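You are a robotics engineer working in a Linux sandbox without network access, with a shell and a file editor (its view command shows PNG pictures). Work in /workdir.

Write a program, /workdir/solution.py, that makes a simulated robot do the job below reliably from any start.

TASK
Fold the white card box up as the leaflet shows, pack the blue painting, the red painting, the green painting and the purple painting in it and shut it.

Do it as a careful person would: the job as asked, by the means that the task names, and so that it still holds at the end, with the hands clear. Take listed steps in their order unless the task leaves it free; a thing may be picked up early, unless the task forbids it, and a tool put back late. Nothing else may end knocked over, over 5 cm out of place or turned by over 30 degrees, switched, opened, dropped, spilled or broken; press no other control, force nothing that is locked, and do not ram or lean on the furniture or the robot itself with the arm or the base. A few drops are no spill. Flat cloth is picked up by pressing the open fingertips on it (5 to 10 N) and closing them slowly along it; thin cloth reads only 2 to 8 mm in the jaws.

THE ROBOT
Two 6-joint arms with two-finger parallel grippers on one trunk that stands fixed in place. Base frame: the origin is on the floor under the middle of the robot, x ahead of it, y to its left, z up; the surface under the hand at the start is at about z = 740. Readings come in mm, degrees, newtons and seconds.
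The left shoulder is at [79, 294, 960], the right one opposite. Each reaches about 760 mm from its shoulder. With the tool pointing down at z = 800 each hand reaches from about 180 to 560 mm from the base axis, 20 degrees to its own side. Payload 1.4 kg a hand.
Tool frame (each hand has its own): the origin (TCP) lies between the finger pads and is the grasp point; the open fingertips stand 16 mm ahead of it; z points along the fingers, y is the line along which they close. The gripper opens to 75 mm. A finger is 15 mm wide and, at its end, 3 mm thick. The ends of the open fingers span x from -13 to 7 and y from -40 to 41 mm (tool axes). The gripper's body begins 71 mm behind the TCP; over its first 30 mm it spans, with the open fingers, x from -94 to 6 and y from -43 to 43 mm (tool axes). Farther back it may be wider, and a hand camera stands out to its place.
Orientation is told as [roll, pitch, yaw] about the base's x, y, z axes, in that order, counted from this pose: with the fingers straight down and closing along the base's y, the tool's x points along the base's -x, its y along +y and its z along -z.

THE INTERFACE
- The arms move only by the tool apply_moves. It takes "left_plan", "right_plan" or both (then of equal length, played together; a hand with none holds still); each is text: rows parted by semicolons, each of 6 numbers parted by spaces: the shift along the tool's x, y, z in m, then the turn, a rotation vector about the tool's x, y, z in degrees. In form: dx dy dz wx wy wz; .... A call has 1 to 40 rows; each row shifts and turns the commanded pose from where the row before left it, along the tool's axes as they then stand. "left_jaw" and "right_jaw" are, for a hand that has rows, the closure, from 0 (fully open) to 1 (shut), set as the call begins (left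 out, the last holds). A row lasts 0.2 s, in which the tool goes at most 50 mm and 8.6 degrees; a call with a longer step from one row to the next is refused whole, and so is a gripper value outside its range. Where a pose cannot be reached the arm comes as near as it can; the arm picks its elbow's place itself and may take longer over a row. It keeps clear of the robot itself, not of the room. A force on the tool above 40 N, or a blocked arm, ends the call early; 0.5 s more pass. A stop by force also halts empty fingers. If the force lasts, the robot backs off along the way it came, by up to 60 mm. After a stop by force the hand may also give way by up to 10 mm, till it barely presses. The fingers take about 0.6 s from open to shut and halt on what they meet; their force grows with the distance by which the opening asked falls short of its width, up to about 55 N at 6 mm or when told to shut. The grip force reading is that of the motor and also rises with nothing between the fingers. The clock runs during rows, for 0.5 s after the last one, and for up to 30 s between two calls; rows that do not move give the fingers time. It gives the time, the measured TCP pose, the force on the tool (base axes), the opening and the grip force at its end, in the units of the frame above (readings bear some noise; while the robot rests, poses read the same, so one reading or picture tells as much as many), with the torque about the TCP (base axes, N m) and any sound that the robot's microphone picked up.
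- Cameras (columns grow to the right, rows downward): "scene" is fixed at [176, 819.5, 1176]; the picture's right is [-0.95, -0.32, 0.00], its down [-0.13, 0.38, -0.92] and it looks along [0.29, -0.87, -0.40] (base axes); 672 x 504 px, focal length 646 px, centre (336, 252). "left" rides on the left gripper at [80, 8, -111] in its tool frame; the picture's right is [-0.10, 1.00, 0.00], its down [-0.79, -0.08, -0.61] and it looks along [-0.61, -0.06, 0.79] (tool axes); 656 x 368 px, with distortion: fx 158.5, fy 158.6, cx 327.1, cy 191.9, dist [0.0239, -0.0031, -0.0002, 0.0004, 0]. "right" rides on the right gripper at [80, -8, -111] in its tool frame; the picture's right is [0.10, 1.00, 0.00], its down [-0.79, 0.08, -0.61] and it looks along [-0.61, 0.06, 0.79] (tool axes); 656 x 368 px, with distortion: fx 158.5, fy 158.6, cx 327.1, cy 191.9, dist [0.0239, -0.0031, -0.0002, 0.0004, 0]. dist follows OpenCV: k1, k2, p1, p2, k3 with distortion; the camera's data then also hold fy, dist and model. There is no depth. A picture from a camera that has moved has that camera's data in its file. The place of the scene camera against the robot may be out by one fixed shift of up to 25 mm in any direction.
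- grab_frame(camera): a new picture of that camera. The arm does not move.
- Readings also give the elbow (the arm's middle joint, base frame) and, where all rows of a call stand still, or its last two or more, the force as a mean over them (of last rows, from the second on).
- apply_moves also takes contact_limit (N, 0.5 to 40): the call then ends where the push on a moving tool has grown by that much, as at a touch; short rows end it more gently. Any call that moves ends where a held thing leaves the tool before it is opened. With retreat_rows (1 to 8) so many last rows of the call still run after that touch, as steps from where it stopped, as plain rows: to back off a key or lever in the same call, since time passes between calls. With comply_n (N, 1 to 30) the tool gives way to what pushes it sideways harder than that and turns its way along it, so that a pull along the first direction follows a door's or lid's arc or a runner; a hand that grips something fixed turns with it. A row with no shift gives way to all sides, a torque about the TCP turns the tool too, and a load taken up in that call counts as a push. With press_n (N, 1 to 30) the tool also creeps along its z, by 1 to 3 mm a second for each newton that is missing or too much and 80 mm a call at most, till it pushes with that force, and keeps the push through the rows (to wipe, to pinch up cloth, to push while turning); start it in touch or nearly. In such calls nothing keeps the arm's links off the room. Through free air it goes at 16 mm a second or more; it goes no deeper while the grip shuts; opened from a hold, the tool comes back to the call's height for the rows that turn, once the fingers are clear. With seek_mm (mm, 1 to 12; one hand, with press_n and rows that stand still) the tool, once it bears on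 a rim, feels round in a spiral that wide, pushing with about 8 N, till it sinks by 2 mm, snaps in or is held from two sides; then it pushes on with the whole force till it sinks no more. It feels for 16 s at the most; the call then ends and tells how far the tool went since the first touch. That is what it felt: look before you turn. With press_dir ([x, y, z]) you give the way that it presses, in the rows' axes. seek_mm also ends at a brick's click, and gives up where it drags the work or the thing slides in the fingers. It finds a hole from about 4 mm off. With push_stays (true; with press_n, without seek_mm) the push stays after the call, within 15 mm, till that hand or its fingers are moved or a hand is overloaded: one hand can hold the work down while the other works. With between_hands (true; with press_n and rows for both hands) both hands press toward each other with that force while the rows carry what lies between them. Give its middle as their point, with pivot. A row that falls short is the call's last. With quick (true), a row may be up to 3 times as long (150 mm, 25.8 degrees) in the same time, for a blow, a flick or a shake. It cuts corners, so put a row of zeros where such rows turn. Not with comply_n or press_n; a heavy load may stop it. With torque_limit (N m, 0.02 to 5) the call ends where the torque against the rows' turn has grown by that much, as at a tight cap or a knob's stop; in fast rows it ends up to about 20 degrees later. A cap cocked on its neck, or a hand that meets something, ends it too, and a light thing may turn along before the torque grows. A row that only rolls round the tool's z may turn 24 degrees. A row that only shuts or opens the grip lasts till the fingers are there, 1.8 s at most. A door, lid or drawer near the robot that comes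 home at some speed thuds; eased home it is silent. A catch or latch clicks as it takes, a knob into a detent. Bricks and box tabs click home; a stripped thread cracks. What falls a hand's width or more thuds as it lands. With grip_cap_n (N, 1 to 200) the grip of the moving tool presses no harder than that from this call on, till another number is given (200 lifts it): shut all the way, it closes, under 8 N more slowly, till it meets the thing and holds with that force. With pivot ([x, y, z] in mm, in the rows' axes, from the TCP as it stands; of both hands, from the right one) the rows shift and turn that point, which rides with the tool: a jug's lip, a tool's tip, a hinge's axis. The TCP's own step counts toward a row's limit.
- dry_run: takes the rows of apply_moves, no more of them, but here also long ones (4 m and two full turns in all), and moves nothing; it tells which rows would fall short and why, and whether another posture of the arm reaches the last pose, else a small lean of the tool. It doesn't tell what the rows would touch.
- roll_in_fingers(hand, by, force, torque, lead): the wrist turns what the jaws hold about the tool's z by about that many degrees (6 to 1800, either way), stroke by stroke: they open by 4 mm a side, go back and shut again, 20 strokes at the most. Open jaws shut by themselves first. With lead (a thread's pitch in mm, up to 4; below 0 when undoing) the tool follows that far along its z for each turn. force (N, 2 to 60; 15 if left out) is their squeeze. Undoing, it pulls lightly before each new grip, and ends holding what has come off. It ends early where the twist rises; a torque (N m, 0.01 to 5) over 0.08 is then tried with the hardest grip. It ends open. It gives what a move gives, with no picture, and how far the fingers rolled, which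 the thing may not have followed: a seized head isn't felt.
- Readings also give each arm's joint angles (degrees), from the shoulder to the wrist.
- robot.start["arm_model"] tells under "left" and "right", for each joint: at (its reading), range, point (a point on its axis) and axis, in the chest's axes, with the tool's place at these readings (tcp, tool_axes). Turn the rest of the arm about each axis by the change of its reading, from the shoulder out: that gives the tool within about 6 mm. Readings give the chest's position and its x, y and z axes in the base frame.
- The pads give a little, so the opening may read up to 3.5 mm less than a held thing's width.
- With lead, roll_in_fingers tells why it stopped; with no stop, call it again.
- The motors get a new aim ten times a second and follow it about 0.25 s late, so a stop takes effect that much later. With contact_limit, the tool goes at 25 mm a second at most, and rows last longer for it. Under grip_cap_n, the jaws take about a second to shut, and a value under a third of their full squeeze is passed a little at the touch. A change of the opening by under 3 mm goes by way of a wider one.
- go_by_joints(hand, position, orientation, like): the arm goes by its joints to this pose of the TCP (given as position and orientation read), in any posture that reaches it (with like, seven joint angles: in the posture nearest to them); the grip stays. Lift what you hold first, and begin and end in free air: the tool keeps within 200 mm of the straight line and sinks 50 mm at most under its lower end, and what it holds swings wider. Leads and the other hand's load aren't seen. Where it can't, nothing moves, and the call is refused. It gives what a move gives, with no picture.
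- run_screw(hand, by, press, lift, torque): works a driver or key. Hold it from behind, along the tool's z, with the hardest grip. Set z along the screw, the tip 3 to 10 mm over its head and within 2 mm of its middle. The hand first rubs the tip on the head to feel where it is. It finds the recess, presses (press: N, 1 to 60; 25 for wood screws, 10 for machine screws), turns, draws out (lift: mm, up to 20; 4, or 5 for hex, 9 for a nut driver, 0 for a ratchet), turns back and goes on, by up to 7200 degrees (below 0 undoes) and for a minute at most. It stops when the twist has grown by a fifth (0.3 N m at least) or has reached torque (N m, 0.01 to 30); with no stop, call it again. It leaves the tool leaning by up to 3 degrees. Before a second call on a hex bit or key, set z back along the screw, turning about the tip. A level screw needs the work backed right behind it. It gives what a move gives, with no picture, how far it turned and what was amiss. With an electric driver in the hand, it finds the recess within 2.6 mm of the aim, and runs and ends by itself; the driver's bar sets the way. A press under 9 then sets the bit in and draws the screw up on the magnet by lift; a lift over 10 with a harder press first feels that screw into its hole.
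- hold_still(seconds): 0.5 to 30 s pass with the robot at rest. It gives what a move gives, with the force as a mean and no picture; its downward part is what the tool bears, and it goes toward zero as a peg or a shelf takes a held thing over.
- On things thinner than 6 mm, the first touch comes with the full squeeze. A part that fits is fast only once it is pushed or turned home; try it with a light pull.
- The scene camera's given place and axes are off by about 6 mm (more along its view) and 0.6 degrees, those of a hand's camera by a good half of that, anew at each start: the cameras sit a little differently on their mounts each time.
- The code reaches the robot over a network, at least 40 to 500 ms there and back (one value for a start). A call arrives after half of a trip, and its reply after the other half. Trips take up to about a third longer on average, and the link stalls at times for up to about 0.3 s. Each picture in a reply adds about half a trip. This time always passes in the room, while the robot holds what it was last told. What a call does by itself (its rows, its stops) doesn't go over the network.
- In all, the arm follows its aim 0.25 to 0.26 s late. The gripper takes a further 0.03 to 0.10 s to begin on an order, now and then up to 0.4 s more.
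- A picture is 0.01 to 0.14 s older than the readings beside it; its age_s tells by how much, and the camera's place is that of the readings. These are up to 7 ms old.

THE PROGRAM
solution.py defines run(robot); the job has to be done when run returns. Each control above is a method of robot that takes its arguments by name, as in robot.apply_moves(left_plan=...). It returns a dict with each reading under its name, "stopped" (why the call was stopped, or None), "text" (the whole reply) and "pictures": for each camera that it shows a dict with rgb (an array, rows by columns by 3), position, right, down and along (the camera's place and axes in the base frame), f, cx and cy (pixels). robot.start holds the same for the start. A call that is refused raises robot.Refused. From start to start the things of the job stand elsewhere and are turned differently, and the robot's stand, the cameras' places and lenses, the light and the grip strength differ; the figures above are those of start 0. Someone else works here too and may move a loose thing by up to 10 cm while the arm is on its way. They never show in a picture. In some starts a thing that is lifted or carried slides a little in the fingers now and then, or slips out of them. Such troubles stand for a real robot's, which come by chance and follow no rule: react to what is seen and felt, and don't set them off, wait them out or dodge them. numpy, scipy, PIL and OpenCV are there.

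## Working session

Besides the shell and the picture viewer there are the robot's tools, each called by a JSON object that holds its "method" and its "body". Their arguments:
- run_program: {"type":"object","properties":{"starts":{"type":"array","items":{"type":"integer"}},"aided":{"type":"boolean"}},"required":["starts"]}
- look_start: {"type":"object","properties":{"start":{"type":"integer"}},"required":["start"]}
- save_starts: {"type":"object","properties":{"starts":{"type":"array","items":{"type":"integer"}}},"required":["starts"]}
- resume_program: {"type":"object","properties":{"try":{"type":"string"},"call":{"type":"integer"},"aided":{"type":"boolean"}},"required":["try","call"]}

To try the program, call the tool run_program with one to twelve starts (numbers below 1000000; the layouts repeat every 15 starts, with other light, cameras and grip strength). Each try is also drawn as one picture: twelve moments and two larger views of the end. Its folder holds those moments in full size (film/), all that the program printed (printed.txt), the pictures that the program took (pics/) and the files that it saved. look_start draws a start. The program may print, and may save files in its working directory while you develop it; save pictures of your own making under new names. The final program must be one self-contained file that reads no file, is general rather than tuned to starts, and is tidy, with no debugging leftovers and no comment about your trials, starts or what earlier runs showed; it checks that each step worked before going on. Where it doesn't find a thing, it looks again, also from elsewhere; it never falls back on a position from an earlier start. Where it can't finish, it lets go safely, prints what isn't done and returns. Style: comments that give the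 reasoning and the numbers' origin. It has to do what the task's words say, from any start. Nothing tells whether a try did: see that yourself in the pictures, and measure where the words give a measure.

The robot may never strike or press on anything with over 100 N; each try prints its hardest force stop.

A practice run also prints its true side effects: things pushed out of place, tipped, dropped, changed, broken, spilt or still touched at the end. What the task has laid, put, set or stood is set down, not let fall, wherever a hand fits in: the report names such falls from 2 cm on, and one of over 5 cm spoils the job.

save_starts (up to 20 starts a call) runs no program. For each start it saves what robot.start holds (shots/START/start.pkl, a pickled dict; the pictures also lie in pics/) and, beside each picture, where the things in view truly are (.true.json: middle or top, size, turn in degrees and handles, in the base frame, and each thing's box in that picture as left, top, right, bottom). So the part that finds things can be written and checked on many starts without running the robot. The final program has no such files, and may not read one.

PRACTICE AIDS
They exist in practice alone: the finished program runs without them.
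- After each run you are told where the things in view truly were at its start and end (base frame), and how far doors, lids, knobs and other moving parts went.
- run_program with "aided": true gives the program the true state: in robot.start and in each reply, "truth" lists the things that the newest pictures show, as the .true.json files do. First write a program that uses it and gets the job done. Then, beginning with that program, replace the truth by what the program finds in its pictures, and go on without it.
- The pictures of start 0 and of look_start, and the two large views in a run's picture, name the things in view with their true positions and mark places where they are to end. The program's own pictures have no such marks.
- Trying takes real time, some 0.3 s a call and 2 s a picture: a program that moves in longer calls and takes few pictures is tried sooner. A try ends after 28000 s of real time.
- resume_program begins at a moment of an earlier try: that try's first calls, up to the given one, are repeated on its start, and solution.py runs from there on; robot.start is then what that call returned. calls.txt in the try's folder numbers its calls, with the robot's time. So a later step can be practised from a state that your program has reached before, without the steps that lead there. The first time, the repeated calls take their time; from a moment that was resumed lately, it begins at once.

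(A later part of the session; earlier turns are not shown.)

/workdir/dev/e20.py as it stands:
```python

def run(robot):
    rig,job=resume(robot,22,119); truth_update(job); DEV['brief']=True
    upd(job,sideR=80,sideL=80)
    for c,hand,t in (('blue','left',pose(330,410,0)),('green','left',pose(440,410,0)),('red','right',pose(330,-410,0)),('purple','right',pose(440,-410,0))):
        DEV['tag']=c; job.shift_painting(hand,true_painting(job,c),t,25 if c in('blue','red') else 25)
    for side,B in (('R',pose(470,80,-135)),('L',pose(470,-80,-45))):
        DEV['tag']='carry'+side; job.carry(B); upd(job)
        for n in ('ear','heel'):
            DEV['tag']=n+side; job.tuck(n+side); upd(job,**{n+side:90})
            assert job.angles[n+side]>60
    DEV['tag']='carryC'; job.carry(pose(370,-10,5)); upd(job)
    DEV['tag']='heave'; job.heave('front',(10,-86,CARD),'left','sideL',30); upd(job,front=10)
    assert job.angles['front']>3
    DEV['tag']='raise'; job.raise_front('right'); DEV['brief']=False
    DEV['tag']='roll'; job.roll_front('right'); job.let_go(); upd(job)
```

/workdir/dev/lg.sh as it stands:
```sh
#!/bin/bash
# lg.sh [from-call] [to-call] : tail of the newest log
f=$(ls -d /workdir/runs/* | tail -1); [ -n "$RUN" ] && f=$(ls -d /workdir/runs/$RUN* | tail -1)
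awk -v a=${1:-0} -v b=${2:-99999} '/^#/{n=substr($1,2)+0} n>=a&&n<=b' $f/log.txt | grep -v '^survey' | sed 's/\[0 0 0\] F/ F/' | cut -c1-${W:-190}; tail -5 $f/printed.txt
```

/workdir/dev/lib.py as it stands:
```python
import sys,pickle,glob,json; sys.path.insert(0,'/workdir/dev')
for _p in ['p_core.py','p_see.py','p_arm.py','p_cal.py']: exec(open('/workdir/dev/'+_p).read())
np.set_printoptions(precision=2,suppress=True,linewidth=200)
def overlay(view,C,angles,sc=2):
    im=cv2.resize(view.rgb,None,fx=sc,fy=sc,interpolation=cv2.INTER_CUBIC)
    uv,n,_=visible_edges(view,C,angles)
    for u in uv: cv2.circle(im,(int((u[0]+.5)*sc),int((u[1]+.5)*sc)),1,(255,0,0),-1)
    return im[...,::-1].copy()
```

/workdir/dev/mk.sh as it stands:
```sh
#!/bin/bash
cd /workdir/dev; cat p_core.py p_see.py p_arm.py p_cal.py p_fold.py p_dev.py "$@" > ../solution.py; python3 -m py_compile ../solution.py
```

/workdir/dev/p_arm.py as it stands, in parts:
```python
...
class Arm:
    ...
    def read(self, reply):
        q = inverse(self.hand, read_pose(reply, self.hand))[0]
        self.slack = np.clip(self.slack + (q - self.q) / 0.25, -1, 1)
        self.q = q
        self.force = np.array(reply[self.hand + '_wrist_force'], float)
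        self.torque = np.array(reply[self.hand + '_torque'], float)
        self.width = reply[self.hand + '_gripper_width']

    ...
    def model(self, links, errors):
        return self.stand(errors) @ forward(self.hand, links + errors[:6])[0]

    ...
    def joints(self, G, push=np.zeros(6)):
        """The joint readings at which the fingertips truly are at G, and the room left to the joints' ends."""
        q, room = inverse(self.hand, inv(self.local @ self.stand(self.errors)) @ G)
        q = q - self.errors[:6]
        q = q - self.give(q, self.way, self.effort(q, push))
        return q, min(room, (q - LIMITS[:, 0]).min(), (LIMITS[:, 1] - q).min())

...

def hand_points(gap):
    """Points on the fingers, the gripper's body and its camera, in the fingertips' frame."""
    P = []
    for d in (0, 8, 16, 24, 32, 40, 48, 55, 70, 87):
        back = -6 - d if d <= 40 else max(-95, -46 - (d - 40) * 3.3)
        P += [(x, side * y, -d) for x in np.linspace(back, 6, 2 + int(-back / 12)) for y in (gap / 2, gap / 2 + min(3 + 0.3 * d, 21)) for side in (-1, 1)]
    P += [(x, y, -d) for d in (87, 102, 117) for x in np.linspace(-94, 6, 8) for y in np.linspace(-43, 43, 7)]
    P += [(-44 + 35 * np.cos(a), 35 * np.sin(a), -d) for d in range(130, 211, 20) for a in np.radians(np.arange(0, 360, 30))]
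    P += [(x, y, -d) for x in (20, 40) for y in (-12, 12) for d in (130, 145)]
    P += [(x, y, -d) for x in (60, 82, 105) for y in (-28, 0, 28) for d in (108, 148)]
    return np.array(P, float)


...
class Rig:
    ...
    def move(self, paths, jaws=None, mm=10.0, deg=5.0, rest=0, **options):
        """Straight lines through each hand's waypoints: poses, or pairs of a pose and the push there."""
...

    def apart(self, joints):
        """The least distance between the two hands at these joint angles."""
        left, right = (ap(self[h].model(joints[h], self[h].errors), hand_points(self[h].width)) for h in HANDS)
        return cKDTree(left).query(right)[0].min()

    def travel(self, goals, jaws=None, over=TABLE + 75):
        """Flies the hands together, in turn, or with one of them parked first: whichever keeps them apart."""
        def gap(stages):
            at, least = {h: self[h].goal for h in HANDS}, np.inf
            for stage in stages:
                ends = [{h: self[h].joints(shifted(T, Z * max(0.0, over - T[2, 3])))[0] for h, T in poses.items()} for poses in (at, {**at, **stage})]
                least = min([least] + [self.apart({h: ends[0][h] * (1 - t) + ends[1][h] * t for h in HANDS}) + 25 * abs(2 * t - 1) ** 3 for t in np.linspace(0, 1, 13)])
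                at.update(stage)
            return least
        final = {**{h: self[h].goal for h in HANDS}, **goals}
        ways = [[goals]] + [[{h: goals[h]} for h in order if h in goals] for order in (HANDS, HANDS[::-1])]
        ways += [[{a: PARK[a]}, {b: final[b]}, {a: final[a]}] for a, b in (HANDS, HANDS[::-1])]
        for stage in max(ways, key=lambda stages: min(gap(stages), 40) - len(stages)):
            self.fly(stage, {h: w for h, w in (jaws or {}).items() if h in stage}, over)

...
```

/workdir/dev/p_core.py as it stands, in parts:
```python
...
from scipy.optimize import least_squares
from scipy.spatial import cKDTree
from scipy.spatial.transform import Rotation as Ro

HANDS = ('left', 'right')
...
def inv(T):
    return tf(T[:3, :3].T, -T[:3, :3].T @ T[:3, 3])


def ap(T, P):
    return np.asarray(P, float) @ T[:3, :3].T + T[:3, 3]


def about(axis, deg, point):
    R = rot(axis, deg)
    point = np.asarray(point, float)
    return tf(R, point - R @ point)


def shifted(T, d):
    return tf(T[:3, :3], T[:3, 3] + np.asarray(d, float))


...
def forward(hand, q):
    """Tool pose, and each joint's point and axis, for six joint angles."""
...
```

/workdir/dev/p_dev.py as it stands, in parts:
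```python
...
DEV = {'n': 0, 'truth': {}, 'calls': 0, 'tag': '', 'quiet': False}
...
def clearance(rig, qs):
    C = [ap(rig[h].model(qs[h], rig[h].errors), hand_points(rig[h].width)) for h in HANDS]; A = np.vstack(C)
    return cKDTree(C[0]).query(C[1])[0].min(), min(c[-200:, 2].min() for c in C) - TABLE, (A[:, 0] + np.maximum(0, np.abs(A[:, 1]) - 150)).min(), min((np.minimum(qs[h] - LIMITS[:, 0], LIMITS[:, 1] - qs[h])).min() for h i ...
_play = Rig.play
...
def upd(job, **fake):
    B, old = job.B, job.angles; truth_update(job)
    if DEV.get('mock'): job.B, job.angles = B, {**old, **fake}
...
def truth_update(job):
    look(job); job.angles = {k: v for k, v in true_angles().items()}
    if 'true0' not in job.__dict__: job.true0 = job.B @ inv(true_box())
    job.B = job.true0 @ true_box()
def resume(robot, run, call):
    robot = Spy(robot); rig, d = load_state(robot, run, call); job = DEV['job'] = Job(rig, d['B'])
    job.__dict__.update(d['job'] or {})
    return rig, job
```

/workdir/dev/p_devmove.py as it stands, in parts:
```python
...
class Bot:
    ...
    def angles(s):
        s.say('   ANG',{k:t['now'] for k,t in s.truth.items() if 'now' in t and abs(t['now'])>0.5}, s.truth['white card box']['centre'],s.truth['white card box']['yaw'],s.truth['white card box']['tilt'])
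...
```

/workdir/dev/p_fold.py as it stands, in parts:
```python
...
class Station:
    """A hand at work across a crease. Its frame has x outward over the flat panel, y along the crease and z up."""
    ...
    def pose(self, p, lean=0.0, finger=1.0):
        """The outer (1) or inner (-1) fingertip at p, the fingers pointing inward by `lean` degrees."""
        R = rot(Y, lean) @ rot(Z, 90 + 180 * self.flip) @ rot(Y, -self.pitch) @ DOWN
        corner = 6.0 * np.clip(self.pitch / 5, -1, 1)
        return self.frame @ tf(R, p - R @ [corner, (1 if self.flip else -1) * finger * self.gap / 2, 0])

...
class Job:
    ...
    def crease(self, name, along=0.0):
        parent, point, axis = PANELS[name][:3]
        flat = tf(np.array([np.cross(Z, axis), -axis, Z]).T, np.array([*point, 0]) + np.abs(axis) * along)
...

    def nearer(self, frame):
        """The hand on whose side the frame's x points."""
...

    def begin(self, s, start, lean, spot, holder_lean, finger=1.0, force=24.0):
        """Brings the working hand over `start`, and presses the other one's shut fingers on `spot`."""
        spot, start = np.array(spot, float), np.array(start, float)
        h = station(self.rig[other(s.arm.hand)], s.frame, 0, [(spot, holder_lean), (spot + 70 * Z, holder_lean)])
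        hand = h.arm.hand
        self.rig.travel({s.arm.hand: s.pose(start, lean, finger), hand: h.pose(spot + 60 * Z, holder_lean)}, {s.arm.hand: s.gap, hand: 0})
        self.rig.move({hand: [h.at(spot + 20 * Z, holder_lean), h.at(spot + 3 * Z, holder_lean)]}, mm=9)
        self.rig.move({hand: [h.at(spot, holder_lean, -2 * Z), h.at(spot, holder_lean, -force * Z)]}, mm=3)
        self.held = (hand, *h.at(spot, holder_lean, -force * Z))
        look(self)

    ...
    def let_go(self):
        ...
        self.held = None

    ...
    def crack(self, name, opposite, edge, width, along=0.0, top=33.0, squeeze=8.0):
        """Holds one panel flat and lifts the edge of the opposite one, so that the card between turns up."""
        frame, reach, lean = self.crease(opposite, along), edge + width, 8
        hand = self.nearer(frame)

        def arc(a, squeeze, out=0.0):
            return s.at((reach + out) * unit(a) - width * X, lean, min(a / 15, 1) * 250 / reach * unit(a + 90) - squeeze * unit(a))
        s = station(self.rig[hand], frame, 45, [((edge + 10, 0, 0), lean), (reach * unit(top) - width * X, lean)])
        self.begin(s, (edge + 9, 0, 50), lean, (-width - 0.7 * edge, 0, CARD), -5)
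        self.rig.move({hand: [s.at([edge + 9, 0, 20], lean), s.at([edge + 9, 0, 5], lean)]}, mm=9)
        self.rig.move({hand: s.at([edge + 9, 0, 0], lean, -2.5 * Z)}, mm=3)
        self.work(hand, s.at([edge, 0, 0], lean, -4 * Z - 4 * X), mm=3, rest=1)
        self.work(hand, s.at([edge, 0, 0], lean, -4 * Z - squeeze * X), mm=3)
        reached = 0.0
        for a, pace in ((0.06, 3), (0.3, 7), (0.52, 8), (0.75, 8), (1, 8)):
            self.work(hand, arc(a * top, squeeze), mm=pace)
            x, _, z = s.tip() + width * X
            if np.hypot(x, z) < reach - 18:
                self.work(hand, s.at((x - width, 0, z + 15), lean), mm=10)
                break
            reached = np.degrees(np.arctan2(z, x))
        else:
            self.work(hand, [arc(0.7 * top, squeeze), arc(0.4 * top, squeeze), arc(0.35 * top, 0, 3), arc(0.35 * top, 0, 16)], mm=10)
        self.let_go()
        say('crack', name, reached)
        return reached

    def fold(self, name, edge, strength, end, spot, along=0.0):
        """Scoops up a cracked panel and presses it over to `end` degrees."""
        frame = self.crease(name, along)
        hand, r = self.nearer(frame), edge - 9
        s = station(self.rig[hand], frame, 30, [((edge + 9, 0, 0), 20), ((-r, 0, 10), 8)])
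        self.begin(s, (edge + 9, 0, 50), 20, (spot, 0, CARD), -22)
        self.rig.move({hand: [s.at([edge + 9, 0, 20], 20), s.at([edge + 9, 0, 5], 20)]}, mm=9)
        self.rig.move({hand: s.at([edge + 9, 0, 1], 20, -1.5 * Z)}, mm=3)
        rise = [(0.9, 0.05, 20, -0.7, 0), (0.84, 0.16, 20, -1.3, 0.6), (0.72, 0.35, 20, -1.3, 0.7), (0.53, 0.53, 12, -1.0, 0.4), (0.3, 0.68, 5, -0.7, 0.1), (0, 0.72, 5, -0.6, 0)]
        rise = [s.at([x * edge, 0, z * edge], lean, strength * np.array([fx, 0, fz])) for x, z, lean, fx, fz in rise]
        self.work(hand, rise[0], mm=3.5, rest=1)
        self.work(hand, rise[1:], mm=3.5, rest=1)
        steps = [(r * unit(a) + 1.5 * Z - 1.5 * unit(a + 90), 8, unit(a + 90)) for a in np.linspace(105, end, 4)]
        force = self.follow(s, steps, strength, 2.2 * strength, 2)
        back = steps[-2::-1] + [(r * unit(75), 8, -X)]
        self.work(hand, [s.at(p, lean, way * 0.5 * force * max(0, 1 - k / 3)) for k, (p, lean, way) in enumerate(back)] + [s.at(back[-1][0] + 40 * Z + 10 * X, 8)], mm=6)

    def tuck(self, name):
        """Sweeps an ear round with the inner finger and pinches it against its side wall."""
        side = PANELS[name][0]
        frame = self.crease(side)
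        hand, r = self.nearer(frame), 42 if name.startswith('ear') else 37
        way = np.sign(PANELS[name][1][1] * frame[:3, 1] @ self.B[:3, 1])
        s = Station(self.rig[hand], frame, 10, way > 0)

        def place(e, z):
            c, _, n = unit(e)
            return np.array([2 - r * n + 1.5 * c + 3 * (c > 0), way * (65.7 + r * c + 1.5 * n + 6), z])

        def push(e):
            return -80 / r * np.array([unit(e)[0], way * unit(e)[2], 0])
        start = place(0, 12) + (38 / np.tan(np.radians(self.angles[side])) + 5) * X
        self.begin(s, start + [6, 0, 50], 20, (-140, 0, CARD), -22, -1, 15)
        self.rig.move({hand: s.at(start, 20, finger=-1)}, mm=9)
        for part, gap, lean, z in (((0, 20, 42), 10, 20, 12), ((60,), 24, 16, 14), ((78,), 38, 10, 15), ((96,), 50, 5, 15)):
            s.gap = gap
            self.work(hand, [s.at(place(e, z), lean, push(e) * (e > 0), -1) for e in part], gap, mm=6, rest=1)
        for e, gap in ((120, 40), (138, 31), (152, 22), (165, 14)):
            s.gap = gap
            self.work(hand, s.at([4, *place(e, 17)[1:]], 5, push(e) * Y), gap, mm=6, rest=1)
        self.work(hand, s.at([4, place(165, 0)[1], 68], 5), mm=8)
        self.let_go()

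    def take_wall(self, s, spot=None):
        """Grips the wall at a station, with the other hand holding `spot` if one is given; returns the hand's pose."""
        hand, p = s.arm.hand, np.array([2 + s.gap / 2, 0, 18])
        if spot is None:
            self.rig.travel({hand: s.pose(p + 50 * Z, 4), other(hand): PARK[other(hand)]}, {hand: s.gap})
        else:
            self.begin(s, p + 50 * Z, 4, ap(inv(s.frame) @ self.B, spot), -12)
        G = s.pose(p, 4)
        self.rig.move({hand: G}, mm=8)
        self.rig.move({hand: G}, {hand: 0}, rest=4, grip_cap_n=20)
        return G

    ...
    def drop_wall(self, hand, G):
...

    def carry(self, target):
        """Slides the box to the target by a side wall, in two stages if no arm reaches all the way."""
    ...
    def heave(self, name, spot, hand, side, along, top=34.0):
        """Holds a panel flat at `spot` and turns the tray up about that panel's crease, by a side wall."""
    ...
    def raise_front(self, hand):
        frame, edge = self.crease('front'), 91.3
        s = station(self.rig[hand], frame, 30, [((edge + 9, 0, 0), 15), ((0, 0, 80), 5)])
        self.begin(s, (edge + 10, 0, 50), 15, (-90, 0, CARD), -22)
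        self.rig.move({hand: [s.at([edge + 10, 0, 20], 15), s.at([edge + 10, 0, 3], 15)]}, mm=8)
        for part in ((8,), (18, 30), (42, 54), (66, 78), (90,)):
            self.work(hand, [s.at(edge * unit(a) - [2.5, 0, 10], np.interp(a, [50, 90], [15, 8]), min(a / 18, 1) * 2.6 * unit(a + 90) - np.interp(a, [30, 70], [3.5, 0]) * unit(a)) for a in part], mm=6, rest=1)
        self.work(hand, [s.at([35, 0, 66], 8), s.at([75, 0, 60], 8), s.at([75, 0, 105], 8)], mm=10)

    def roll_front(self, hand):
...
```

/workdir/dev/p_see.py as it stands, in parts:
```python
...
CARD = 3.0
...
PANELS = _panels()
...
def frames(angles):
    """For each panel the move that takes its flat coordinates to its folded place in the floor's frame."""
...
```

{"method": "resume_program", "body": {"try": "022_start13", "call": 119, "aided": true}}

```text
start 13: the program crashed; ended at 330 s after 66 calls; force stops 0; side effects: none; picture: runs/025_start13/film.png
truly, at the start (base frame, mm): white card box middle [405.0, -11.0, 741.0], turned -105.0 degrees; blue painting middle [413.0, 195.0, 748.0], turned -118.0 degrees; white card box inside top [407.0, -11.0, 743.0], turned -105.0 degrees; red painting middle [397.0, -276.0, 748.0], turned 41.0 degrees; green painting middle [638.0, 208.0, 748.0], turned 61.0 degrees; purple painting middle [588.0, -276.0, 748.0], turned 140.0 degrees; white card box left front ear middle [345.0, 122.0, 741.0], turned to -0.0 degrees (shut 90.0, open 0.0); white card box wall top middle [294.0, 19.0, 741.0], turned to -0.0 degrees (shut 90.0, open 0.0); white card box inner wall middle [270.0, 25.0, 741.0], turned to 0.0 degrees (shut 90.0, open 0.0); white card box front wall middle [318.0, 12.0, 741.0], turned to -0.0 degrees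 (shut 90.0, open 0.0); white card box left side middle [435.0, 98.0, 741.0], turned to 0.0 degrees (shut 90.0, open 0.0); white card box right front ear middle [287.0, -96.0, 741.0], turned to -0.0 degrees (shut 90.0, open 0.0); white card box right side middle [376.0, -120.0, 741.0], turned to 0.0 degrees (shut 90.0, open 0.0); white card box left back ear middle [522.0, 75.0, 741.0], turned to 0.0 degrees (shut 90.0, open 0.0); white card box right back ear middle [463.0, -143.0, 741.0], turned to 0.0 degrees (shut 90.0, open 0.0); white card box back wall middle [493.0, -34.0, 741.0], turned to -0.0 degrees (shut 90.0, open 0.0)
truly, at the end (base frame, mm): white card box middle [466.0, 77.0, 741.0], turned -135.0 degrees; blue painting middle [332.0, 406.0, 748.0], turned 179.0 degrees; white card box inside top [467.0, 75.0, 743.0], turned -135.0 degrees; red painting middle [327.0, -411.0, 748.0], turned -1.0 degrees; green painting middle [444.0, 405.0, 748.0], turned 179.0 degrees; purple painting middle [434.0, -412.0, 748.0], turned 179.0 degrees; white card box right side middle [399.0, 10.0, 763.0], turned to 81.2 degrees (shut 90.0, open 0.0); white card box left side middle [533.0, 143.0, 763.0], turned to 81.1 degrees (shut 90.0, open 0.0); white card box right front ear middle [336.0, 78.0, 763.0], turned to 8.1 degrees (shut 90.0, open 0.0); white card box left back ear middle [597.0, 80.0, 762.0], turned to -2.2 degrees (shut 90.0, open 0.0); white card box left front ear middle [468.0, 210.0, 763.0], turned to -2.2 degrees (shut 90.0, open 0.0); white card box front wall middle [402.0, 141.0, 742.0], turned to 0.0 degrees (shut 90.0, open 0.0); white card box back wall middle [530.0, 12.0, 742.0], turned to 0.0 degrees (shut 90.0, open 0.0); white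 card box right back ear middle [462.0, -54.0, 763.0], turned to -0.9 degrees (shut 90.0, open 0.0); white card box wall top middle [384.0, 158.0, 742.0], turned to -0.1 degrees (shut 90.0, open 0.0); white card box inner wall middle [367.0, 176.0, 742.0], turned to 1.0 degrees (shut 90.0, open 0.0)
truly, parts that move: white card box left front ear turns from 90 (shut) to 0 (open) degrees: -0 at the start, -2.3 to -0 on the way, -2.2 at the end; white card box wall top turns from 90 (shut) to 0 (open) degrees: -0 at the start, -0.1 to 2.1 on the way, -0.1 at the end; white card box inner wall turns from 90 (shut) to 0 (open) degrees: 0 at the start, 0 to 2.7 on the way, 1 at the end; white card box front wall turns from 90 (shut) to 0 (open) degrees: -0 at the start, -6.2 to 0.2 on the way, 0 at the end; white card box left side turns from 90 (shut) to 0 (open) degrees: 0 at the start, 0 to 81.2 on the way, 81.1 at the end; white card box right front ear turns from 90 (shut) to 0 (open) degrees: -0 at the start, -1 to 20.2 on the way, 8.1 at the end; white card box right side turns from 90 (shut) to 0 (open) degrees: 0 at the start, 0 to 109.7 on the way, 81.2 at the end; white card box left back ear turns from 90 (shut) to 0 (open) degrees: 0 at the start, -2.2 to 0 on the way, -2.2 at the end
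Traceback (most recent call last):
  File "solution.py", line 1103, in run
    assert job.angles[n+side]>60
           ^^^^^^^^^^^^^^^^^^^^^
AssertionError
```

```bash
cd /workdir/dev; ./lg.sh | head -40; ls ../runs/025_start13/pics | grep png
```

```text
#120 look scene earL=-2.3 sideL=81.2 earR=-1.0 sideR=81.1 heelL=-2.2 heelR=-1.0 wingL?=1.3 wingR?=1.4 box(406 -11 741 y-105 t0)
grip 47.0
grip 46.1
grip 45.5
grip 45.5
#164 carryR r[95 -2 16] e[1 -2 -3] F[1 -1 0] w2 sideR=86.4 box(406 -13 742 y-105 t0)
#165 carryR r[-20 -13 18] e[1 -6 -1] F[1 -1 1] w2 box(464 77 743 y-135 t1)
#166 carryR r[-21 -10 18] e[0 -3 -2] F[1 -1 -1] w30 sideR=81.2
#171 earR l[-48 6 4] e[1 0 -1] F[-1 1 17] w0 box(464 77 741 y-135 t0)
#174 earR r[86 -112 11] e[11 -6 1] F[7 -4 4] w10 front=-0.9 earR=20.1 sideR=97.7
#175 earR r[90 -112 12] e[18 -19 1] F[7 -5 4] w24 top=1.5 inner=1.6 front=-4.0 sideR=104.6 back=1.1 box(465 77 743 y-135 t1)
#176 earR r[99 -111 14] e[24 -29 3] F[7 -7 4] w37 front=-5.6 sideR=108.2
#177 earR r[107 -107 19] e[30 -39 7] F[6 -9 3] w50 inner=2.7 sideR=109.7
#178 earR r[106 -101 22] e[30 -49 4] F[4 -9 2] w39 inner=1.6 front=-3.8 sideR=104.4
#179 earR r[105 -90 27] e[25 -49 8] F[2 -10 2] w30 front=-1.9 sideR=100.1
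#180 earR r[104 -86 28] e[19 -51 10] F[1 -9 2] w22 top=0.0 front=-0.1 sideR=96.1 back=0.2 box(466 77 741 y-135 t0)
#181 earR r[97 -86 28] e[8 -54 10] F[-2 -10 1] w14 earR=10.8 sideR=99.8
#182 earR r[89 -35 68] e[0 -5 -1] F[-2 -1 -1] w14 earR=8.1 sideR=81.2
  File "solution.py", line 1103, in run
    assert job.angles[n+side]>60
           ^^^^^^^^^^^^^^^^^^^^^
AssertionError
149_scene.png
150_scene.png
151_scene.png
204_scene.png
208_scene.png
222_scene.png
```

```bash
cd /workdir/dev
python3 - <<'E'
s=open('p_fold.py').read()
a=s.index('    def tuck('); b=s.index('    def take_wall(')
s=s[:a]+'''    def tuck(self, name, end=164.0):
        """Grips an ear and turns it about its crease until it nearly meets its side wall."""
        side, (_, y), axis = PANELS[name][:3]
        frame = self.crease(side)
        hand, r = self.nearer(frame), 46 if name.startswith('ear') else 43
        way = np.sign(y * frame[:3, 1] @ self.B[:3, 1])
        s = Station(self.rig[hand], frame, 0, way > 0)
        flat, wall = s.pose(np.array([2.0, way * (abs(y) + r), 23]), 4), self.B @ frames({side: 86})[side]

        def turned(e):
            return wall @ about(axis, e, [0, y, CARD / 2]) @ inv(wall) @ flat
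        first, s.gap = self.angles.get(name, 0.0), 30
        self.begin(s, shifted(turned(first), 45 * Z), (-165, -way * 40, CARD), -22, force=18)
        self.rig.move({hand: turned(first)}, mm=9)
        self.rig.move({hand: turned(first)}, {hand: 0}, rest=3, grip_cap_n=25)
        self.rig.move({hand: [turned(e) for e in np.linspace(first, end, 12)[1:]]}, mm=8, deg=7.5, rest=2)
        self.rig.move({hand: [turned(e) for e in np.linspace(end, 92, 6)[1:]]}, mm=8, deg=7.5)
        self.drop_wall(hand, turned(92))
        self.let_go()

'''+s[b:]
s=s.replace('''    def begin(self, s, start, lean, spot, holder_lean, finger=1.0, force=24.0):
        """Brings the working hand over `start`, and presses the other one's shut fingers on `spot`."""
        spot, start = np.array(spot, float), np.array(start, float)
''','''    def begin(self, s, start, spot, holder_lean, force=24.0):
        """Brings the working hand to the pose `start`, and presses the other one's shut fingers on `spot`."""
        spot = np.array(spot, float)
''').replace("{s.arm.hand: s.pose(start, lean, finger), hand:","{s.arm.hand: start, hand:")
s=s.replace("self.begin(s, (edge + 9, 0, 50), lean, (","self.begin(s, s.pose([edge + 9, 0, 50], lean), (")
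s=s.replace("self.begin(s, (edge + 9, 0, 50), 20, (","self.begin(s, s.pose([edge + 9, 0, 50], 20), (")
s=s.replace("self.begin(s, (edge + 10, 0, 50), 15, (","self.begin(s, s.pose([edge + 10, 0, 50], 15), (")
s=s.replace("self.begin(s, p + 50 * Z, 4, ap(","self.begin(s, s.pose(p + 50 * Z, 4), ap(")
open('p_fold.py','w').write(s)
E
grep -n "self.begin" p_fold.py | cut -c1-120; ./mk.sh e20.py;  python3 opt.py "job.tuck('earR');job.tuck('heelR')" 380,501,30 -40,121,40 -165,-104,15
```

```text
99:        self.begin(s, s.pose([edge + 9, 0, 50], lean), (-width - 0.7 * edge, 0, CARD), -5)
123:        self.begin(s, s.pose([edge + 9, 0, 50], 20), (spot, 0, CARD), -22)
147:        self.begin(s, shifted(turned(first), 45 * Z), (-165, -way * 40, CARD), -22, force=18)
161:            self.begin(s, s.pose(p + 50 * Z, 4), ap(inv(s.frame) @ self.B, spot), -12)
211:        self.begin(s, s.pose([edge + 10, 0, 50], 15), (-90, 0, CARD), -22)
-999 (380, -40, -165) None
-999 (380, -40, -150) None
-999 (380, -40, -135) None
-999 (380, -40, -120) None
-999 (380, -40, -105) None
```

```bash
cd /workdir/dev; sed -e 's/^with mp.Pool.*/G["check"]=lambda h,q,r:print(h,q.round(),round(r)); print(one((440,40,-135)))/; /^for r in sorted/d' opt.py > /tmp/o1.py; python3 /tmp/o1.py "job.tuck('earR')" 0 0 0 | tail -32 | awk 'NR%2==0'
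```

```text
left [ 19.  64.  59.  41.  60. -17.] 31
left [ 19.  64.  59.  41.  61. -17.] 31
left [ 19.  64.  59.  41.  61. -17.] 31
left [ 19.  64.  59.  41.  61. -18.] 31
left [ 19.  64.  59.  41.  61. -18.] 31
right [51. 40. 97. 38. 90. 96.] 22
right [ 51.  40.  97.  38.  90. 125.] -7
```

```bash
cd /workdir/dev; sed -i 's/Station(self.rig\[hand\], frame, 0, way > 0)/Station(self.rig[hand], frame, 0, way < 0)/' p_fold.py; ./mk.sh e20.py;  python3 opt.py "job.tuck('earR');job.tuck('heelR')" 380,501,30 -40,121,40 -165,-104,15
```

```text
7 (380, 40, -165) [ 27.  46. 190.   9.  11.]
7 (380, 0, -165) [ 27.  35. 178.  13.  13.]
7 (380, 80, -150) [ 27.  67. 160.  14.  14.]
7 (410, 40, -150) [ 27.  46. 171.  11.  17.]
7 (470, 40, -135) [ 27.  35. 214.  13.   5.]
```

```bash
cd /workdir/dev; sed -i 's/(-165, -way \* 40, CARD), -22, force=18/(-168, -way * 52, CARD), -25, force=18/' p_fold.py; ./mk.sh e20.py;  python3 opt.py "job.tuck('earR');job.tuck('heelR')" 400,461,20 0,101,25 -155,-129,6
```

```text
15 (420, 75, -137) [ 37.  54. 165.  13.  12.]
14 (400, 75, -149) [ 34.  44. 174.  13.  12.]
14 (420, 75, -143) [ 34.  44. 171.  14.  10.]
13 (400, 50, -155) [ 33.  33. 181.  13.  17.]
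13 (420, 50, -149) [ 33.  33. 179.  15.  15.]
```

```bash
cd /workdir/dev; sed -i 's/(-168, -way \* 52, CARD), -25, force=18/(-115, -way * (95 if y < 0 else 130), CARD), -10, force=18/' p_fold.py; ./mk.sh e20.py;  python3 opt.py "job.tuck('earR');job.tuck('heelR')" 380,461,20 0,101,33 -155,-129,8
```

```text
-15 (400, 0, -155) [  5.  55. 171.  27.  12.]
-15 (380, 0, -155) [  5.  55. 151.  25.  24.]
-15 (420, 33, -155) [  5.  55. 196.  22.  13.]
-15 (460, 33, -147) [  5.  31. 216.  17.  12.]
-15 (400, 0, -147) [  5.  55. 156.  33.  17.]
```

```bash
cd /workdir/dev; sed -i 's/(-115, -way \* (95 if y < 0 else 130), CARD), -10, force=18/(DEV["u"], -way * DEV["v"], CARD), DEV["l"], force=18/' p_fold.py; ./mk.sh e20.py; for n in earR heelR; do for p in "u=-140,v=0,l=-22" "u=-145,v=40,l=-22" "u=-140,v=100,l=-10" "u=-165,v=100,l=-5" "u=-165,v=130,l=-10"; do echo -n "$n $p : "; python3 opt.py "DEV.update($p);job.tuck('$n')" 420,421,20 50,51,33 -147,-146,8; done; done
```

```text
earR u=-140,v=0,l=-22 : -14 (420, 50, -147) [  6.  67. 176.  20.  22.]
earR u=-145,v=40,l=-22 : -6 (420, 50, -147) [ 14.  57. 176.  20.  12.]
earR u=-140,v=100,l=-10 : -17 (420, 50, -147) [  3.  55. 176.  21.  11.]
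earR u=-165,v=100,l=-5 : -12 (420, 50, -147) [  8.  46. 176.  21.  22.]
earR u=-165,v=130,l=-10 : -2 (420, 50, -147) [ 18.  31. 176.  21.  15.]
heelR u=-140,v=0,l=-22 : -14 (420, 50, -147) [  6.  67. 292.  20.  23.]
heelR u=-145,v=40,l=-22 : -6 (420, 50, -147) [ 14.  68. 292.  17.  29.]
heelR u=-140,v=100,l=-10 : -15 (420, 50, -147) [  5.  83. 292.  26.  38.]
heelR u=-165,v=100,l=-5 : -9 (420, 50, -147) [ 11.  87. 292.  29.  38.]
heelR u=-165,v=130,l=-10 : 13 (420, 50, -147) [ 33.  83. 292.  27.  38.]
```

```bash
cd /workdir/dev; sed -i 's/Station(self.rig\[hand\], frame, 0, way < 0)/Station(self.rig[hand], frame, 0, way < 0, 15)/; s/46 if name.startswith(.ear.) else 43/44 if name.startswith("ear") else 41/; s/(DEV\["u"\], -way \* DEV\["v"\], CARD), DEV\["l"\], force=18/(-145, -way * 35, CARD), -24, force=18/' p_fold.py; ./mk.sh e20.py; python3 opt.py "job.tuck('earR');job.tuck('heelR')" 420,501,20 -30,101,32 -155,-129,8
```

```text
12 (440, 98, -155) [ 32.  34. 213.  14.  19.]
12 (420, 98, -155) [ 32.  44. 193.  13.  21.]
12 (420, 66, -155) [ 32.  45. 194.  13.  15.]
12 (440, 66, -155) [ 32.  34. 214.  14.  14.]
12 (440, 98, -147) [ 32.  44. 216.  16.  20.]
```

```bash
cd /workdir/dev; sed -n '158,168p' ../runs/025_start13/calls.txt | cut -c1-150; python3 - <<'E'
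s=open('e20.py').read()
a=s.index("    for c,hand,t in"); b=s.index("    for side,B in")
s=s[:a]+s[b:]
s=s.replace('resume(robot,22,119)','resume(robot,25,161)').replace('pose(470,80,-135)','pose(440,90,-150)').replace('pose(470,-80,-45)','pose(440,-90,-30)')
open('e21.py','w').write(s)
E
./mk.sh e21.py; python3 mock.py 13
```

```text
158 280.7 s apply_moves
159 282.4 s apply_moves
160 283.4 s apply_moves
161 285.0 s apply_moves
162 289.1 s apply_moves
163 291.1 s apply_moves
164 294.8 s apply_moves
165 298.2 s apply_moves
166 299.5 s apply_moves
167 301.1 s apply_moves
168 301.2 s grab_frame
130 lines
carryR         hands 294 table 105 trunk 300 joints  25 reach  28
earR           hands  34 table  44 trunk 213 joints  23 reach  18
heelR          hands  31 table  64 trunk 213 joints  16 reach  18
carryL         hands  53 table 105 trunk 237 joints  11 reach  21
earL           hands  30 table  33 trunk 213 joints  19 reach  21
heelL          hands  34 table  55 trunk 213 joints  16 reach  23
carryC         hands  59 table 112 trunk 222 joints  16 reach  29
heave          hands  45 table  77 trunk 218 joints  16 reach  43
raise          hands  44 table  67 trunk 205 joints  16 reach  43
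roll           hands  29 table  67 trunk 256 joints  27 reach  52
```

{"method": "resume_program", "body": {"try": "025_start13", "call": 161, "aided": true}}

```text
start 13: the program crashed; ended at 307 s after 10 calls; force stops 0; side effects: none; picture: runs/026_start13/film.png
truly, at the start (base frame, mm): white card box middle [405.0, -11.0, 741.0], turned -105.0 degrees; blue painting middle [413.0, 195.0, 748.0], turned -118.0 degrees; white card box inside top [407.0, -11.0, 743.0], turned -105.0 degrees; red painting middle [397.0, -276.0, 748.0], turned 41.0 degrees; green painting middle [638.0, 208.0, 748.0], turned 61.0 degrees; purple painting middle [588.0, -276.0, 748.0], turned 140.0 degrees; white card box left front ear middle [345.0, 122.0, 741.0], turned to -0.0 degrees (shut 90.0, open 0.0); white card box wall top middle [294.0, 19.0, 741.0], turned to -0.0 degrees (shut 90.0, open 0.0); white card box inner wall middle [270.0, 25.0, 741.0], turned to 0.0 degrees (shut 90.0, open 0.0); white card box front wall middle [318.0, 12.0, 741.0], turned to -0.0 degrees (shut 90.0, open 0.0); white card box left side middle [435.0, 98.0, 741.0], turned to 0.0 degrees (shut 90.0, open 0.0); white card box right front ear middle [287.0, -96.0, 741.0], turned to -0.0 degrees (shut 90.0, open 0.0); white card box right side middle [376.0, -120.0, 741.0], turned to 0.0 degrees (shut 90.0, open 0.0); white card box left back ear middle [522.0, 75.0, 741.0], turned to 0.0 degrees (shut 90.0, open 0.0); white card box right back ear middle [463.0, -143.0, 741.0], turned to 0.0 degrees (shut 90.0, open 0.0); white card box back wall middle [493.0, -34.0, 741.0], turned to -0.0 degrees (shut 90.0, open 0.0)
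truly, at the end (base frame, mm): white card box middle [441.0, 84.0, 742.0], turned -150.0 degrees; blue painting middle [332.0, 406.0, 748.0], turned 179.0 degrees; white card box inside top [442.0, 83.0, 743.0], turned -150.0 degrees; red painting middle [327.0, -411.0, 748.0], turned -1.0 degrees; green painting middle [444.0, 405.0, 748.0], turned 179.0 degrees; purple painting middle [434.0, -412.0, 748.0], turned 179.0 degrees; white card box right front ear middle [312.0, 118.0, 763.0], turned to -1.0 degrees (shut 90.0, open 0.0); white card box left side middle [523.0, 131.0, 763.0], turned to 81.3 degrees (shut 90.0, open 0.0); white card box left back ear middle [569.0, 53.0, 763.0], turned to -2.2 degrees (shut 90.0, open 0.0); white card box right side middle [358.0, 38.0, 763.0], turned to 81.0 degrees (shut 90.0, open 0.0); white card box back wall middle [486.0, 6.0, 742.0], turned to -0.3 degrees (shut 90.0, open 0.0); white card box front wall middle [396.0, 163.0, 742.0], turned to 0.6 degrees (shut 90.0, open 0.0); white card box wall top middle [384.0, 185.0, 742.0], turned to -0.0 degrees (shut 90.0, open 0.0); white card box left front ear middle [479.0, 212.0, 763.0], turned to -2.2 degrees (shut 90.0, open 0.0); white card box inner wall middle [372.0, 206.0, 742.0], turned to -0.0 degrees (shut 90.0, open 0.0); white card box left lid wing middle [619.0, -20.0, 742.0], turned to 1.2 degrees (shut 90.0, open 0.0)
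truly, parts that move: white card box left front ear turns from 90 (shut) to 0 (open) degrees: -0 at the start, -2.3 to -0 on the way, -2.2 at the end; white card box wall top turns from 90 (shut) to 0 (open) degrees: -0 at the start, -0 to -0 on the way, -0 at the end; white card box inner wall turns from 90 (shut) to 0 (open) degrees: 0 at the start, 0 to 0 on the way, -0 at the end; white card box front wall turns from 90 (shut) to 0 (open) degrees: -0 at the start, -0 to 0.6 on the way, 0.6 at the end; white card box left side turns from 90 (shut) to 0 (open) degrees: 0 at the start, 0 to 85.2 on the way, 81.3 at the end; white card box right front ear turns from 90 (shut) to 0 (open) degrees: -0 at the start, -1 to -0 on the way, -1 at the end; white card box right side turns from 90 (shut) to 0 (open) degrees: 0 at the start, 0 to 81.1 on the way, 81 at the end; white card box left back ear turns from 90 (shut) to 0 (open) degrees: 0 at the start, -2.2 to 0 on the way, -2.2 at the end
Traceback (most recent call last):
  File "solution.py", line 1094, in run
    DEV['tag']=n+side; job.tuck(n+side); upd(job,**{n+side:90})
                       ~~~~~~~~^^^^^^^^
  File "solution.py", line 877, in tuck
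    self.begin(s, shifted(turned(first), 45 * Z), (-145, -way * 35, CARD), -24, force=18)
    ~~~~~~~~~~^^^^^^^^^^^^^^^^^^^^^^^^^^^^^^^^^^^^^^^^^^^^^^^^^^^^^^^^^^^^^^^^^^^^^^^^^^^
  File "solution.py", line 792, in begin
    self.rig.travel({s.arm.hand: start, hand: h.pose(spot + 60 * Z, holder_lean)}, {s.arm.hand: s.gap, hand: 0})
    ~~~~~~~~~~~~~~~^^^^^^^^^^^^^^^^^^^^^^^^^^^^^^^^^^^^^^^^^^^^^^^^^^^^^^^^^^^^^^^^^^^^^^^^^^^^^^^^^^^^^^^^^^^^^
  File "solution.py", line 592, in travel
    self.fly(stage, {h: w for h, w in (jaws or {}).items() if h in stage}, over)
    ~~~~~~~~^^^^^^^^^^^^^^^^^^^^^^^^^^^^^^^^^^^^^^^^^^^^^^^^^^^^^^^^^^^^^^^^^^^^
  File "solution.py", line 613, in fly
    self.play(plans, jaws)
    ~~~~~~~~~^^^^^^^^^^^^^
  File "solution.py", line 1067, in play
    return _play(self, plans, jaws, **o)
  File "solution.py", line 551, in play
    raise Trouble('an arm was stopped on its way')
<run_path>.Trouble: an arm was stopped on its way
```

```bash
cd /workdir/dev; ./lg.sh | cut -c1-170
```

```text
#162 look scene earL=-2.3 sideL?=81.2 earR?=-1.0 sideR?=81.1 heelL?=-2.2 heelR=-1.0 wingL?=1.2 wingR=1.4 box(406 -11 741 y-105 t0)
#166 carryR l[-92 4 18] e[2 -2 -3] F[0 1 2] w2 sideL=85.2
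#167 carryR l[-163 78 20] e[0 -2 0] F[0 -5 0] w2 box(441 84 743 y-150 t1)
#168 carryR l[-165 80 22] e[0 0 1] F[0 -3 2] w30 sideL=81.3
 TEXT #171 ['right hand out of reach, approached as far as the arm can: row 20 (row 20: the arm would meet the other arm; short by 35.0 mm and 6.0 degrees)']
  File "solution.py", line 1067, in play
    return _play(self, plans, jaws, **o)
  File "solution.py", line 551, in play
    raise Trouble('an arm was stopped on its way')
<run_path>.Trouble: an arm was stopped on its way
```

```bash
cd /workdir/dev; cat > /tmp/q.py <<'E'
import sys; sys.path.insert(0,'/workdir/dev')
from lib import *
for c in (169,170,171):
    d=pickle.load(open('/workdir/runs/026_start13/st/%d.pkl'%c,'rb'))
    print(c)
    for h in HANDS:
        a=d['arms'][h]; T,P,A=forward(h,a['q']); print(h,a['q'].round(),'tip',T[:3,3].round(),'wrist',P[4].round(),'j4',P[3].round(),'elbow',P[2].round(),'aim',a['aim'].round())
    C=[ap(forward(h,d['arms'][h]['q'])[0],hand_points(d['arms'][h]['width'])) for h in HANDS]
    dist,i=cKDTree(C[0]).query(C[1]); k=dist.argmin(); print(dist.min(),hand_points(30)[k],hand_points(30)[i[k]])
E
python3 /tmp/q.py; ls ../runs/026_start13/film
```

```text
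169
left [ 18.  56.  56.  60.  79. -38.] tip [525. 136. 811.] wrist [535. 143. 998.] j4 [ 525.  146. 1071.] elbow [ 288.  225. 1106.] aim [ 18.  55.  57.  59.  79. -38.]
right [ -4.   5. 113.  64.  89. -24.] tip [ 297. -329.  904.] wrist [ 345. -318. 1084.] j4 [ 348. -318. 1158.] elbow [ 105. -303. 1223.] aim [ -4.   6. 113.  63.  89. -25.]
348.9769076042537 [-95.   34.5 -55. ] [-94. -43. -87.]
170
left [ 18.  56.  56.  60.  79. -38.] tip [525. 136. 811.] wrist [535. 143. 998.] j4 [ 525.  146. 1071.] elbow [ 288.  225. 1106.] aim [ 18.  55.  57.  59.  79. -38.]
right [ -4.   5. 113.  64.  89. -24.] tip [ 297. -329.  904.] wrist [ 345. -318. 1084.] j4 [ 348. -318. 1158.] elbow [ 105. -303. 1223.] aim [ -4.   6. 113.  63.  89. -25.]
348.9769076042537 [-95.   34.5 -55. ] [-94. -43. -87.]
171
left [ 17.  62.  47.  64.  57. -33.] tip [510.  77. 820.] wrist [550. 148. 988.] j4 [ 541.  151. 1062.] elbow [ 301.  225. 1085.] aim [ 17.  62.  49.  62.  56. -32.]
right [ 57.  49.  67.  56.  78. -59.] tip [322. 105. 823.] wrist [ 319.  100. 1010.] j4 [ 313.   90. 1083.] elbow [ 179. -117. 1134.] aim [ 60.  52.  64.  55.  77. -61.]
103.51742129302004 [-44.5 -34.5 -55. ] [ 105.  -28. -108.]
00_206s.png
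01_217s.png
02_229s.png
03_243s.png
04_256s.png
05_270s.png
06_285s.png
07_285s.png
08_285s.png
09_302s.png
10_302s.png
11_307s.png
```

```bash
cd /workdir; python3 - <<'E'
import cv2,glob
f=sorted(glob.glob('/workdir/runs/026_start13/film/*.png'))[-1]
im=cv2.imread(f); print(im.shape); cv2.imwrite('/tmp/a.png',im)
E
```

```text
(400, 640, 3)
```

View /tmp/a.png

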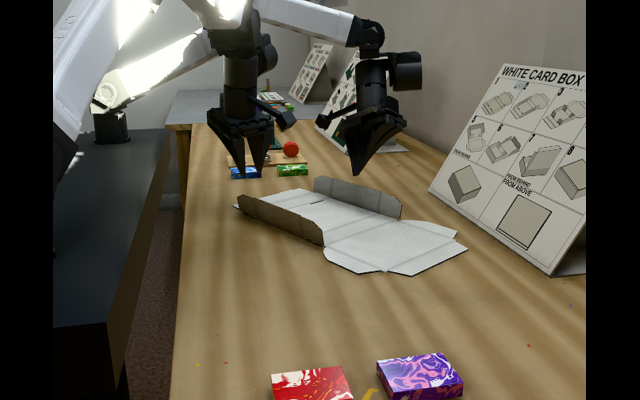

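```bash
cd /workdir/dev; python3 - <<'E'
s=open('p_arm.py').read()
a=s.index('    def apart('); b=s.index('    def travel(')
s=s[:a]+'''    def apart(self, joints):
        """The least room between the two arms at these joint angles; the controller keeps links 125 mm apart."""
        hands, links = [], []
        for h in HANDS:
            hands.append(ap(self[h].model(joints[h], self[h].errors), hand_points(self[h].width)))
            P = forward(h, joints[h])[1]
            links.append(np.vstack([np.linspace(P[i], P[i + 1], n) for i, n in ((1, 8), (2, 12), (3, 3))]))
        return min(cdist(*hands).min(), cdist(*links).min() - 115, cdist(hands[0], links[1]).min() - 55, cdist(hands[1], links[0]).min() - 55)

'''+s[b:]
s=s.replace('def hand_points(gap):','def hand_points(gap):')
open('p_arm.py','w').write(s)
s=open('p_core.py').read()
s=s.replace('from scipy.spatial import cKDTree\n','from scipy.spatial.distance import cdist\n')
open('p_core.py','w').write(s)
s=open('p_dev.py').read()
s=s.replace('cKDTree(C[0]).query(C[1])[0].min()','rig.apart(qs)')
open('p_dev.py','w').write(s)
E
./mk.sh e21.py; python3 mock.py 13; python3 opt.py "job.tuck('earR');job.tuck('heelR')" 380,481,25 -60,101,32 -155,-114,10
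```

```text
154 lines
carryR         hands 284 table 105 trunk 300 joints  25 reach  28
earR           hands -13 table  44 trunk 213 joints  23 reach  18
heelR          hands   4 table  64 trunk 213 joints  16 reach  18
carryL         hands  54 table 105 trunk 237 joints  11 reach  21
earL           hands   1 table  33 trunk 213 joints  19 reach  21
heelL          hands  16 table  55 trunk 213 joints  16 reach  23
carryC         hands  59 table 112 trunk 222 joints  16 reach  29
heave          hands -64 table  77 trunk 218 joints  16 reach  43
raise          hands  44 table  67 trunk 205 joints  16 reach  43
roll           hands  29 table  67 trunk 256 joints  27 reach  52
10 (480, 68, -135) [ 30.  33. 235.  20.  21.]
10 (430, -28, -145) [ 30.  33. 194.  19.  16.]
10 (480, 36, -135) [ 30.  33. 235.  19.  16.]
10 (430, -60, -145) [ 30.  33. 194.  29.  10.]
10 (405, -60, -145) [ 30.  33. 168.  25.  23.]
```

```bash
cd /workdir/dev; python3 opt.py "job.tuck('earR');job.tuck('heelR')" 430,461,15 -30,11,20 -146,-137,4 | head -3; for a in "'left','sideL',30" "'right','sideR',30"; do echo $a; python3 opt.py "job.heave('front',(0,-86,CARD),$a)" 340,461,40 -100,101,50 -135,46,22 | head -3; done; echo roll;  python3 opt.py "job.raise_front('right');job.roll_front('right')" 340,461,40 -100,61,40 -45,31,15 | head -4
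```

```text
12 (445, -10, -138) [ 32.  44. 202.  25.  12.]
10 (430, -10, -146) [ 30.  33. 195.  19.  19.]
10 (445, 10, -142) [ 30.  33. 205.  20.  21.]
'left','sideL',30
4 (340, -50, -135) [ 24.  77. 161.  35.  34.]
3 (340, -100, -135) [ 23.  48. 161.  41.  45.]
3 (380, -100, -135) [ 23.  48. 201.  36.  31.]
'right','sideR',30
8 (340, 50, -47) [ 28.  77. 158.  36.  36.]
2 (340, 100, -47) [ 22.  47. 158.  39.  47.]
2 (380, 50, -47) [ 22.  48. 198.  38.  47.]
roll
10 (340, -100, 30) [ 30.  66. 196.  22.  50.]
10 (380, -100, 30) [ 30.  66. 236.  15.  32.]
10 (340, -60, 30) [ 30.  66. 196.  23.  49.]
10 (380, -60, 30) [ 30.  66. 236.  15.  30.]
```

```bash
cd /workdir/dev; for a in "(-45,-86,CARD),'right','sideR',40" "(-45,-86,CARD),'left','sideR',40" "(45,-86,CARD),'left','sideL',40"; do echo $a; python3 opt.py "job.heave('front',$a)" 340,421,40 -100,101,50 -110,46,22 | head -3; done
```

```text
(-45,-86,CARD),'right','sideR',40
26 (420, -100, -88) [ 46.  79. 226.  29.  43.]
26 (380, -100, -88) [ 46.  79. 186.  36.  59.]
25 (420, -100, -110) [ 45.  79. 240.  33.  42.]
(-45,-86,CARD),'left','sideR',40
43 (340, 50, 44) [ 67.  77. 252.  14.  34.]
32 (380, 100, 44) [ 67.  78. 292.  11.  26.]
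24 (340, 100, 22) [ 44.  78. 227.  15.  35.]
(45,-86,CARD),'left','sideL',40
26 (420, 100, -88) [ 46.  93. 231.  31.  47.]
26 (420, 100, -44) [ 46.  94. 220.  15.  19.]
25 (420, 100, -66) [ 45.  94. 232.  30.  40.]
```

```bash
cd /workdir/dev; cat > e21.py <<'E'

def run(robot):
    rig,job=resume(robot,25,161); truth_update(job); DEV['brief']=True
    upd(job,sideR=80,sideL=80)
    for side,B in (('R',pose(445,-5,-140)),('L',pose(445,5,-40))):
        DEV['tag']='carry'+side; job.carry(B); upd(job)
        for n in ('ear','heel'):
            DEV['tag']=n+side; job.tuck(n+side); upd(job,**{n+side:90})
            assert job.angles[n+side]>60
    DEV['tag']='carryH'; job.carry(pose(420,80,-65)); upd(job)
    DEV['tag']='heave'; job.heave('front',(40,-86,CARD),'left','sideL',40); upd(job,front=10)
    assert job.angles['front']>3
    DEV['tag']='carryC'; job.carry(pose(360,-50,10)); upd(job)
    DEV['tag']='raise'; job.raise_front('right'); DEV['brief']=False
    DEV['tag']='roll'; job.roll_front('right'); job.let_go(); upd(job)
E
./mk.sh e21.py; python3 mock.py 13
```

```text
136 lines
carryR         hands 223 table 112 trunk 267 joints  29 reach  64
earR           hands  32 table  44 trunk 210 joints  29 reach  14
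heelR          hands  27 table  66 trunk 226 joints  14 reach  10
carryL         hands  49 table  78 trunk 240 joints  14 reach  10
earL           hands  29 table  33 trunk 215 joints  29 reach  23
heelL          hands  33 table  64 trunk 226 joints  19 reach  19
carryH         hands  55 table 106 trunk 260 joints  19 reach  19
heave          hands  69 table  94 trunk 226 joints  25 reach  43
carryC         hands  79 table  79 trunk 263 joints  27 reach  37
raise          hands  45 table  67 trunk 238 joints  27 reach  37
roll           hands  30 table  66 trunk 238 joints  30 reach  60
```

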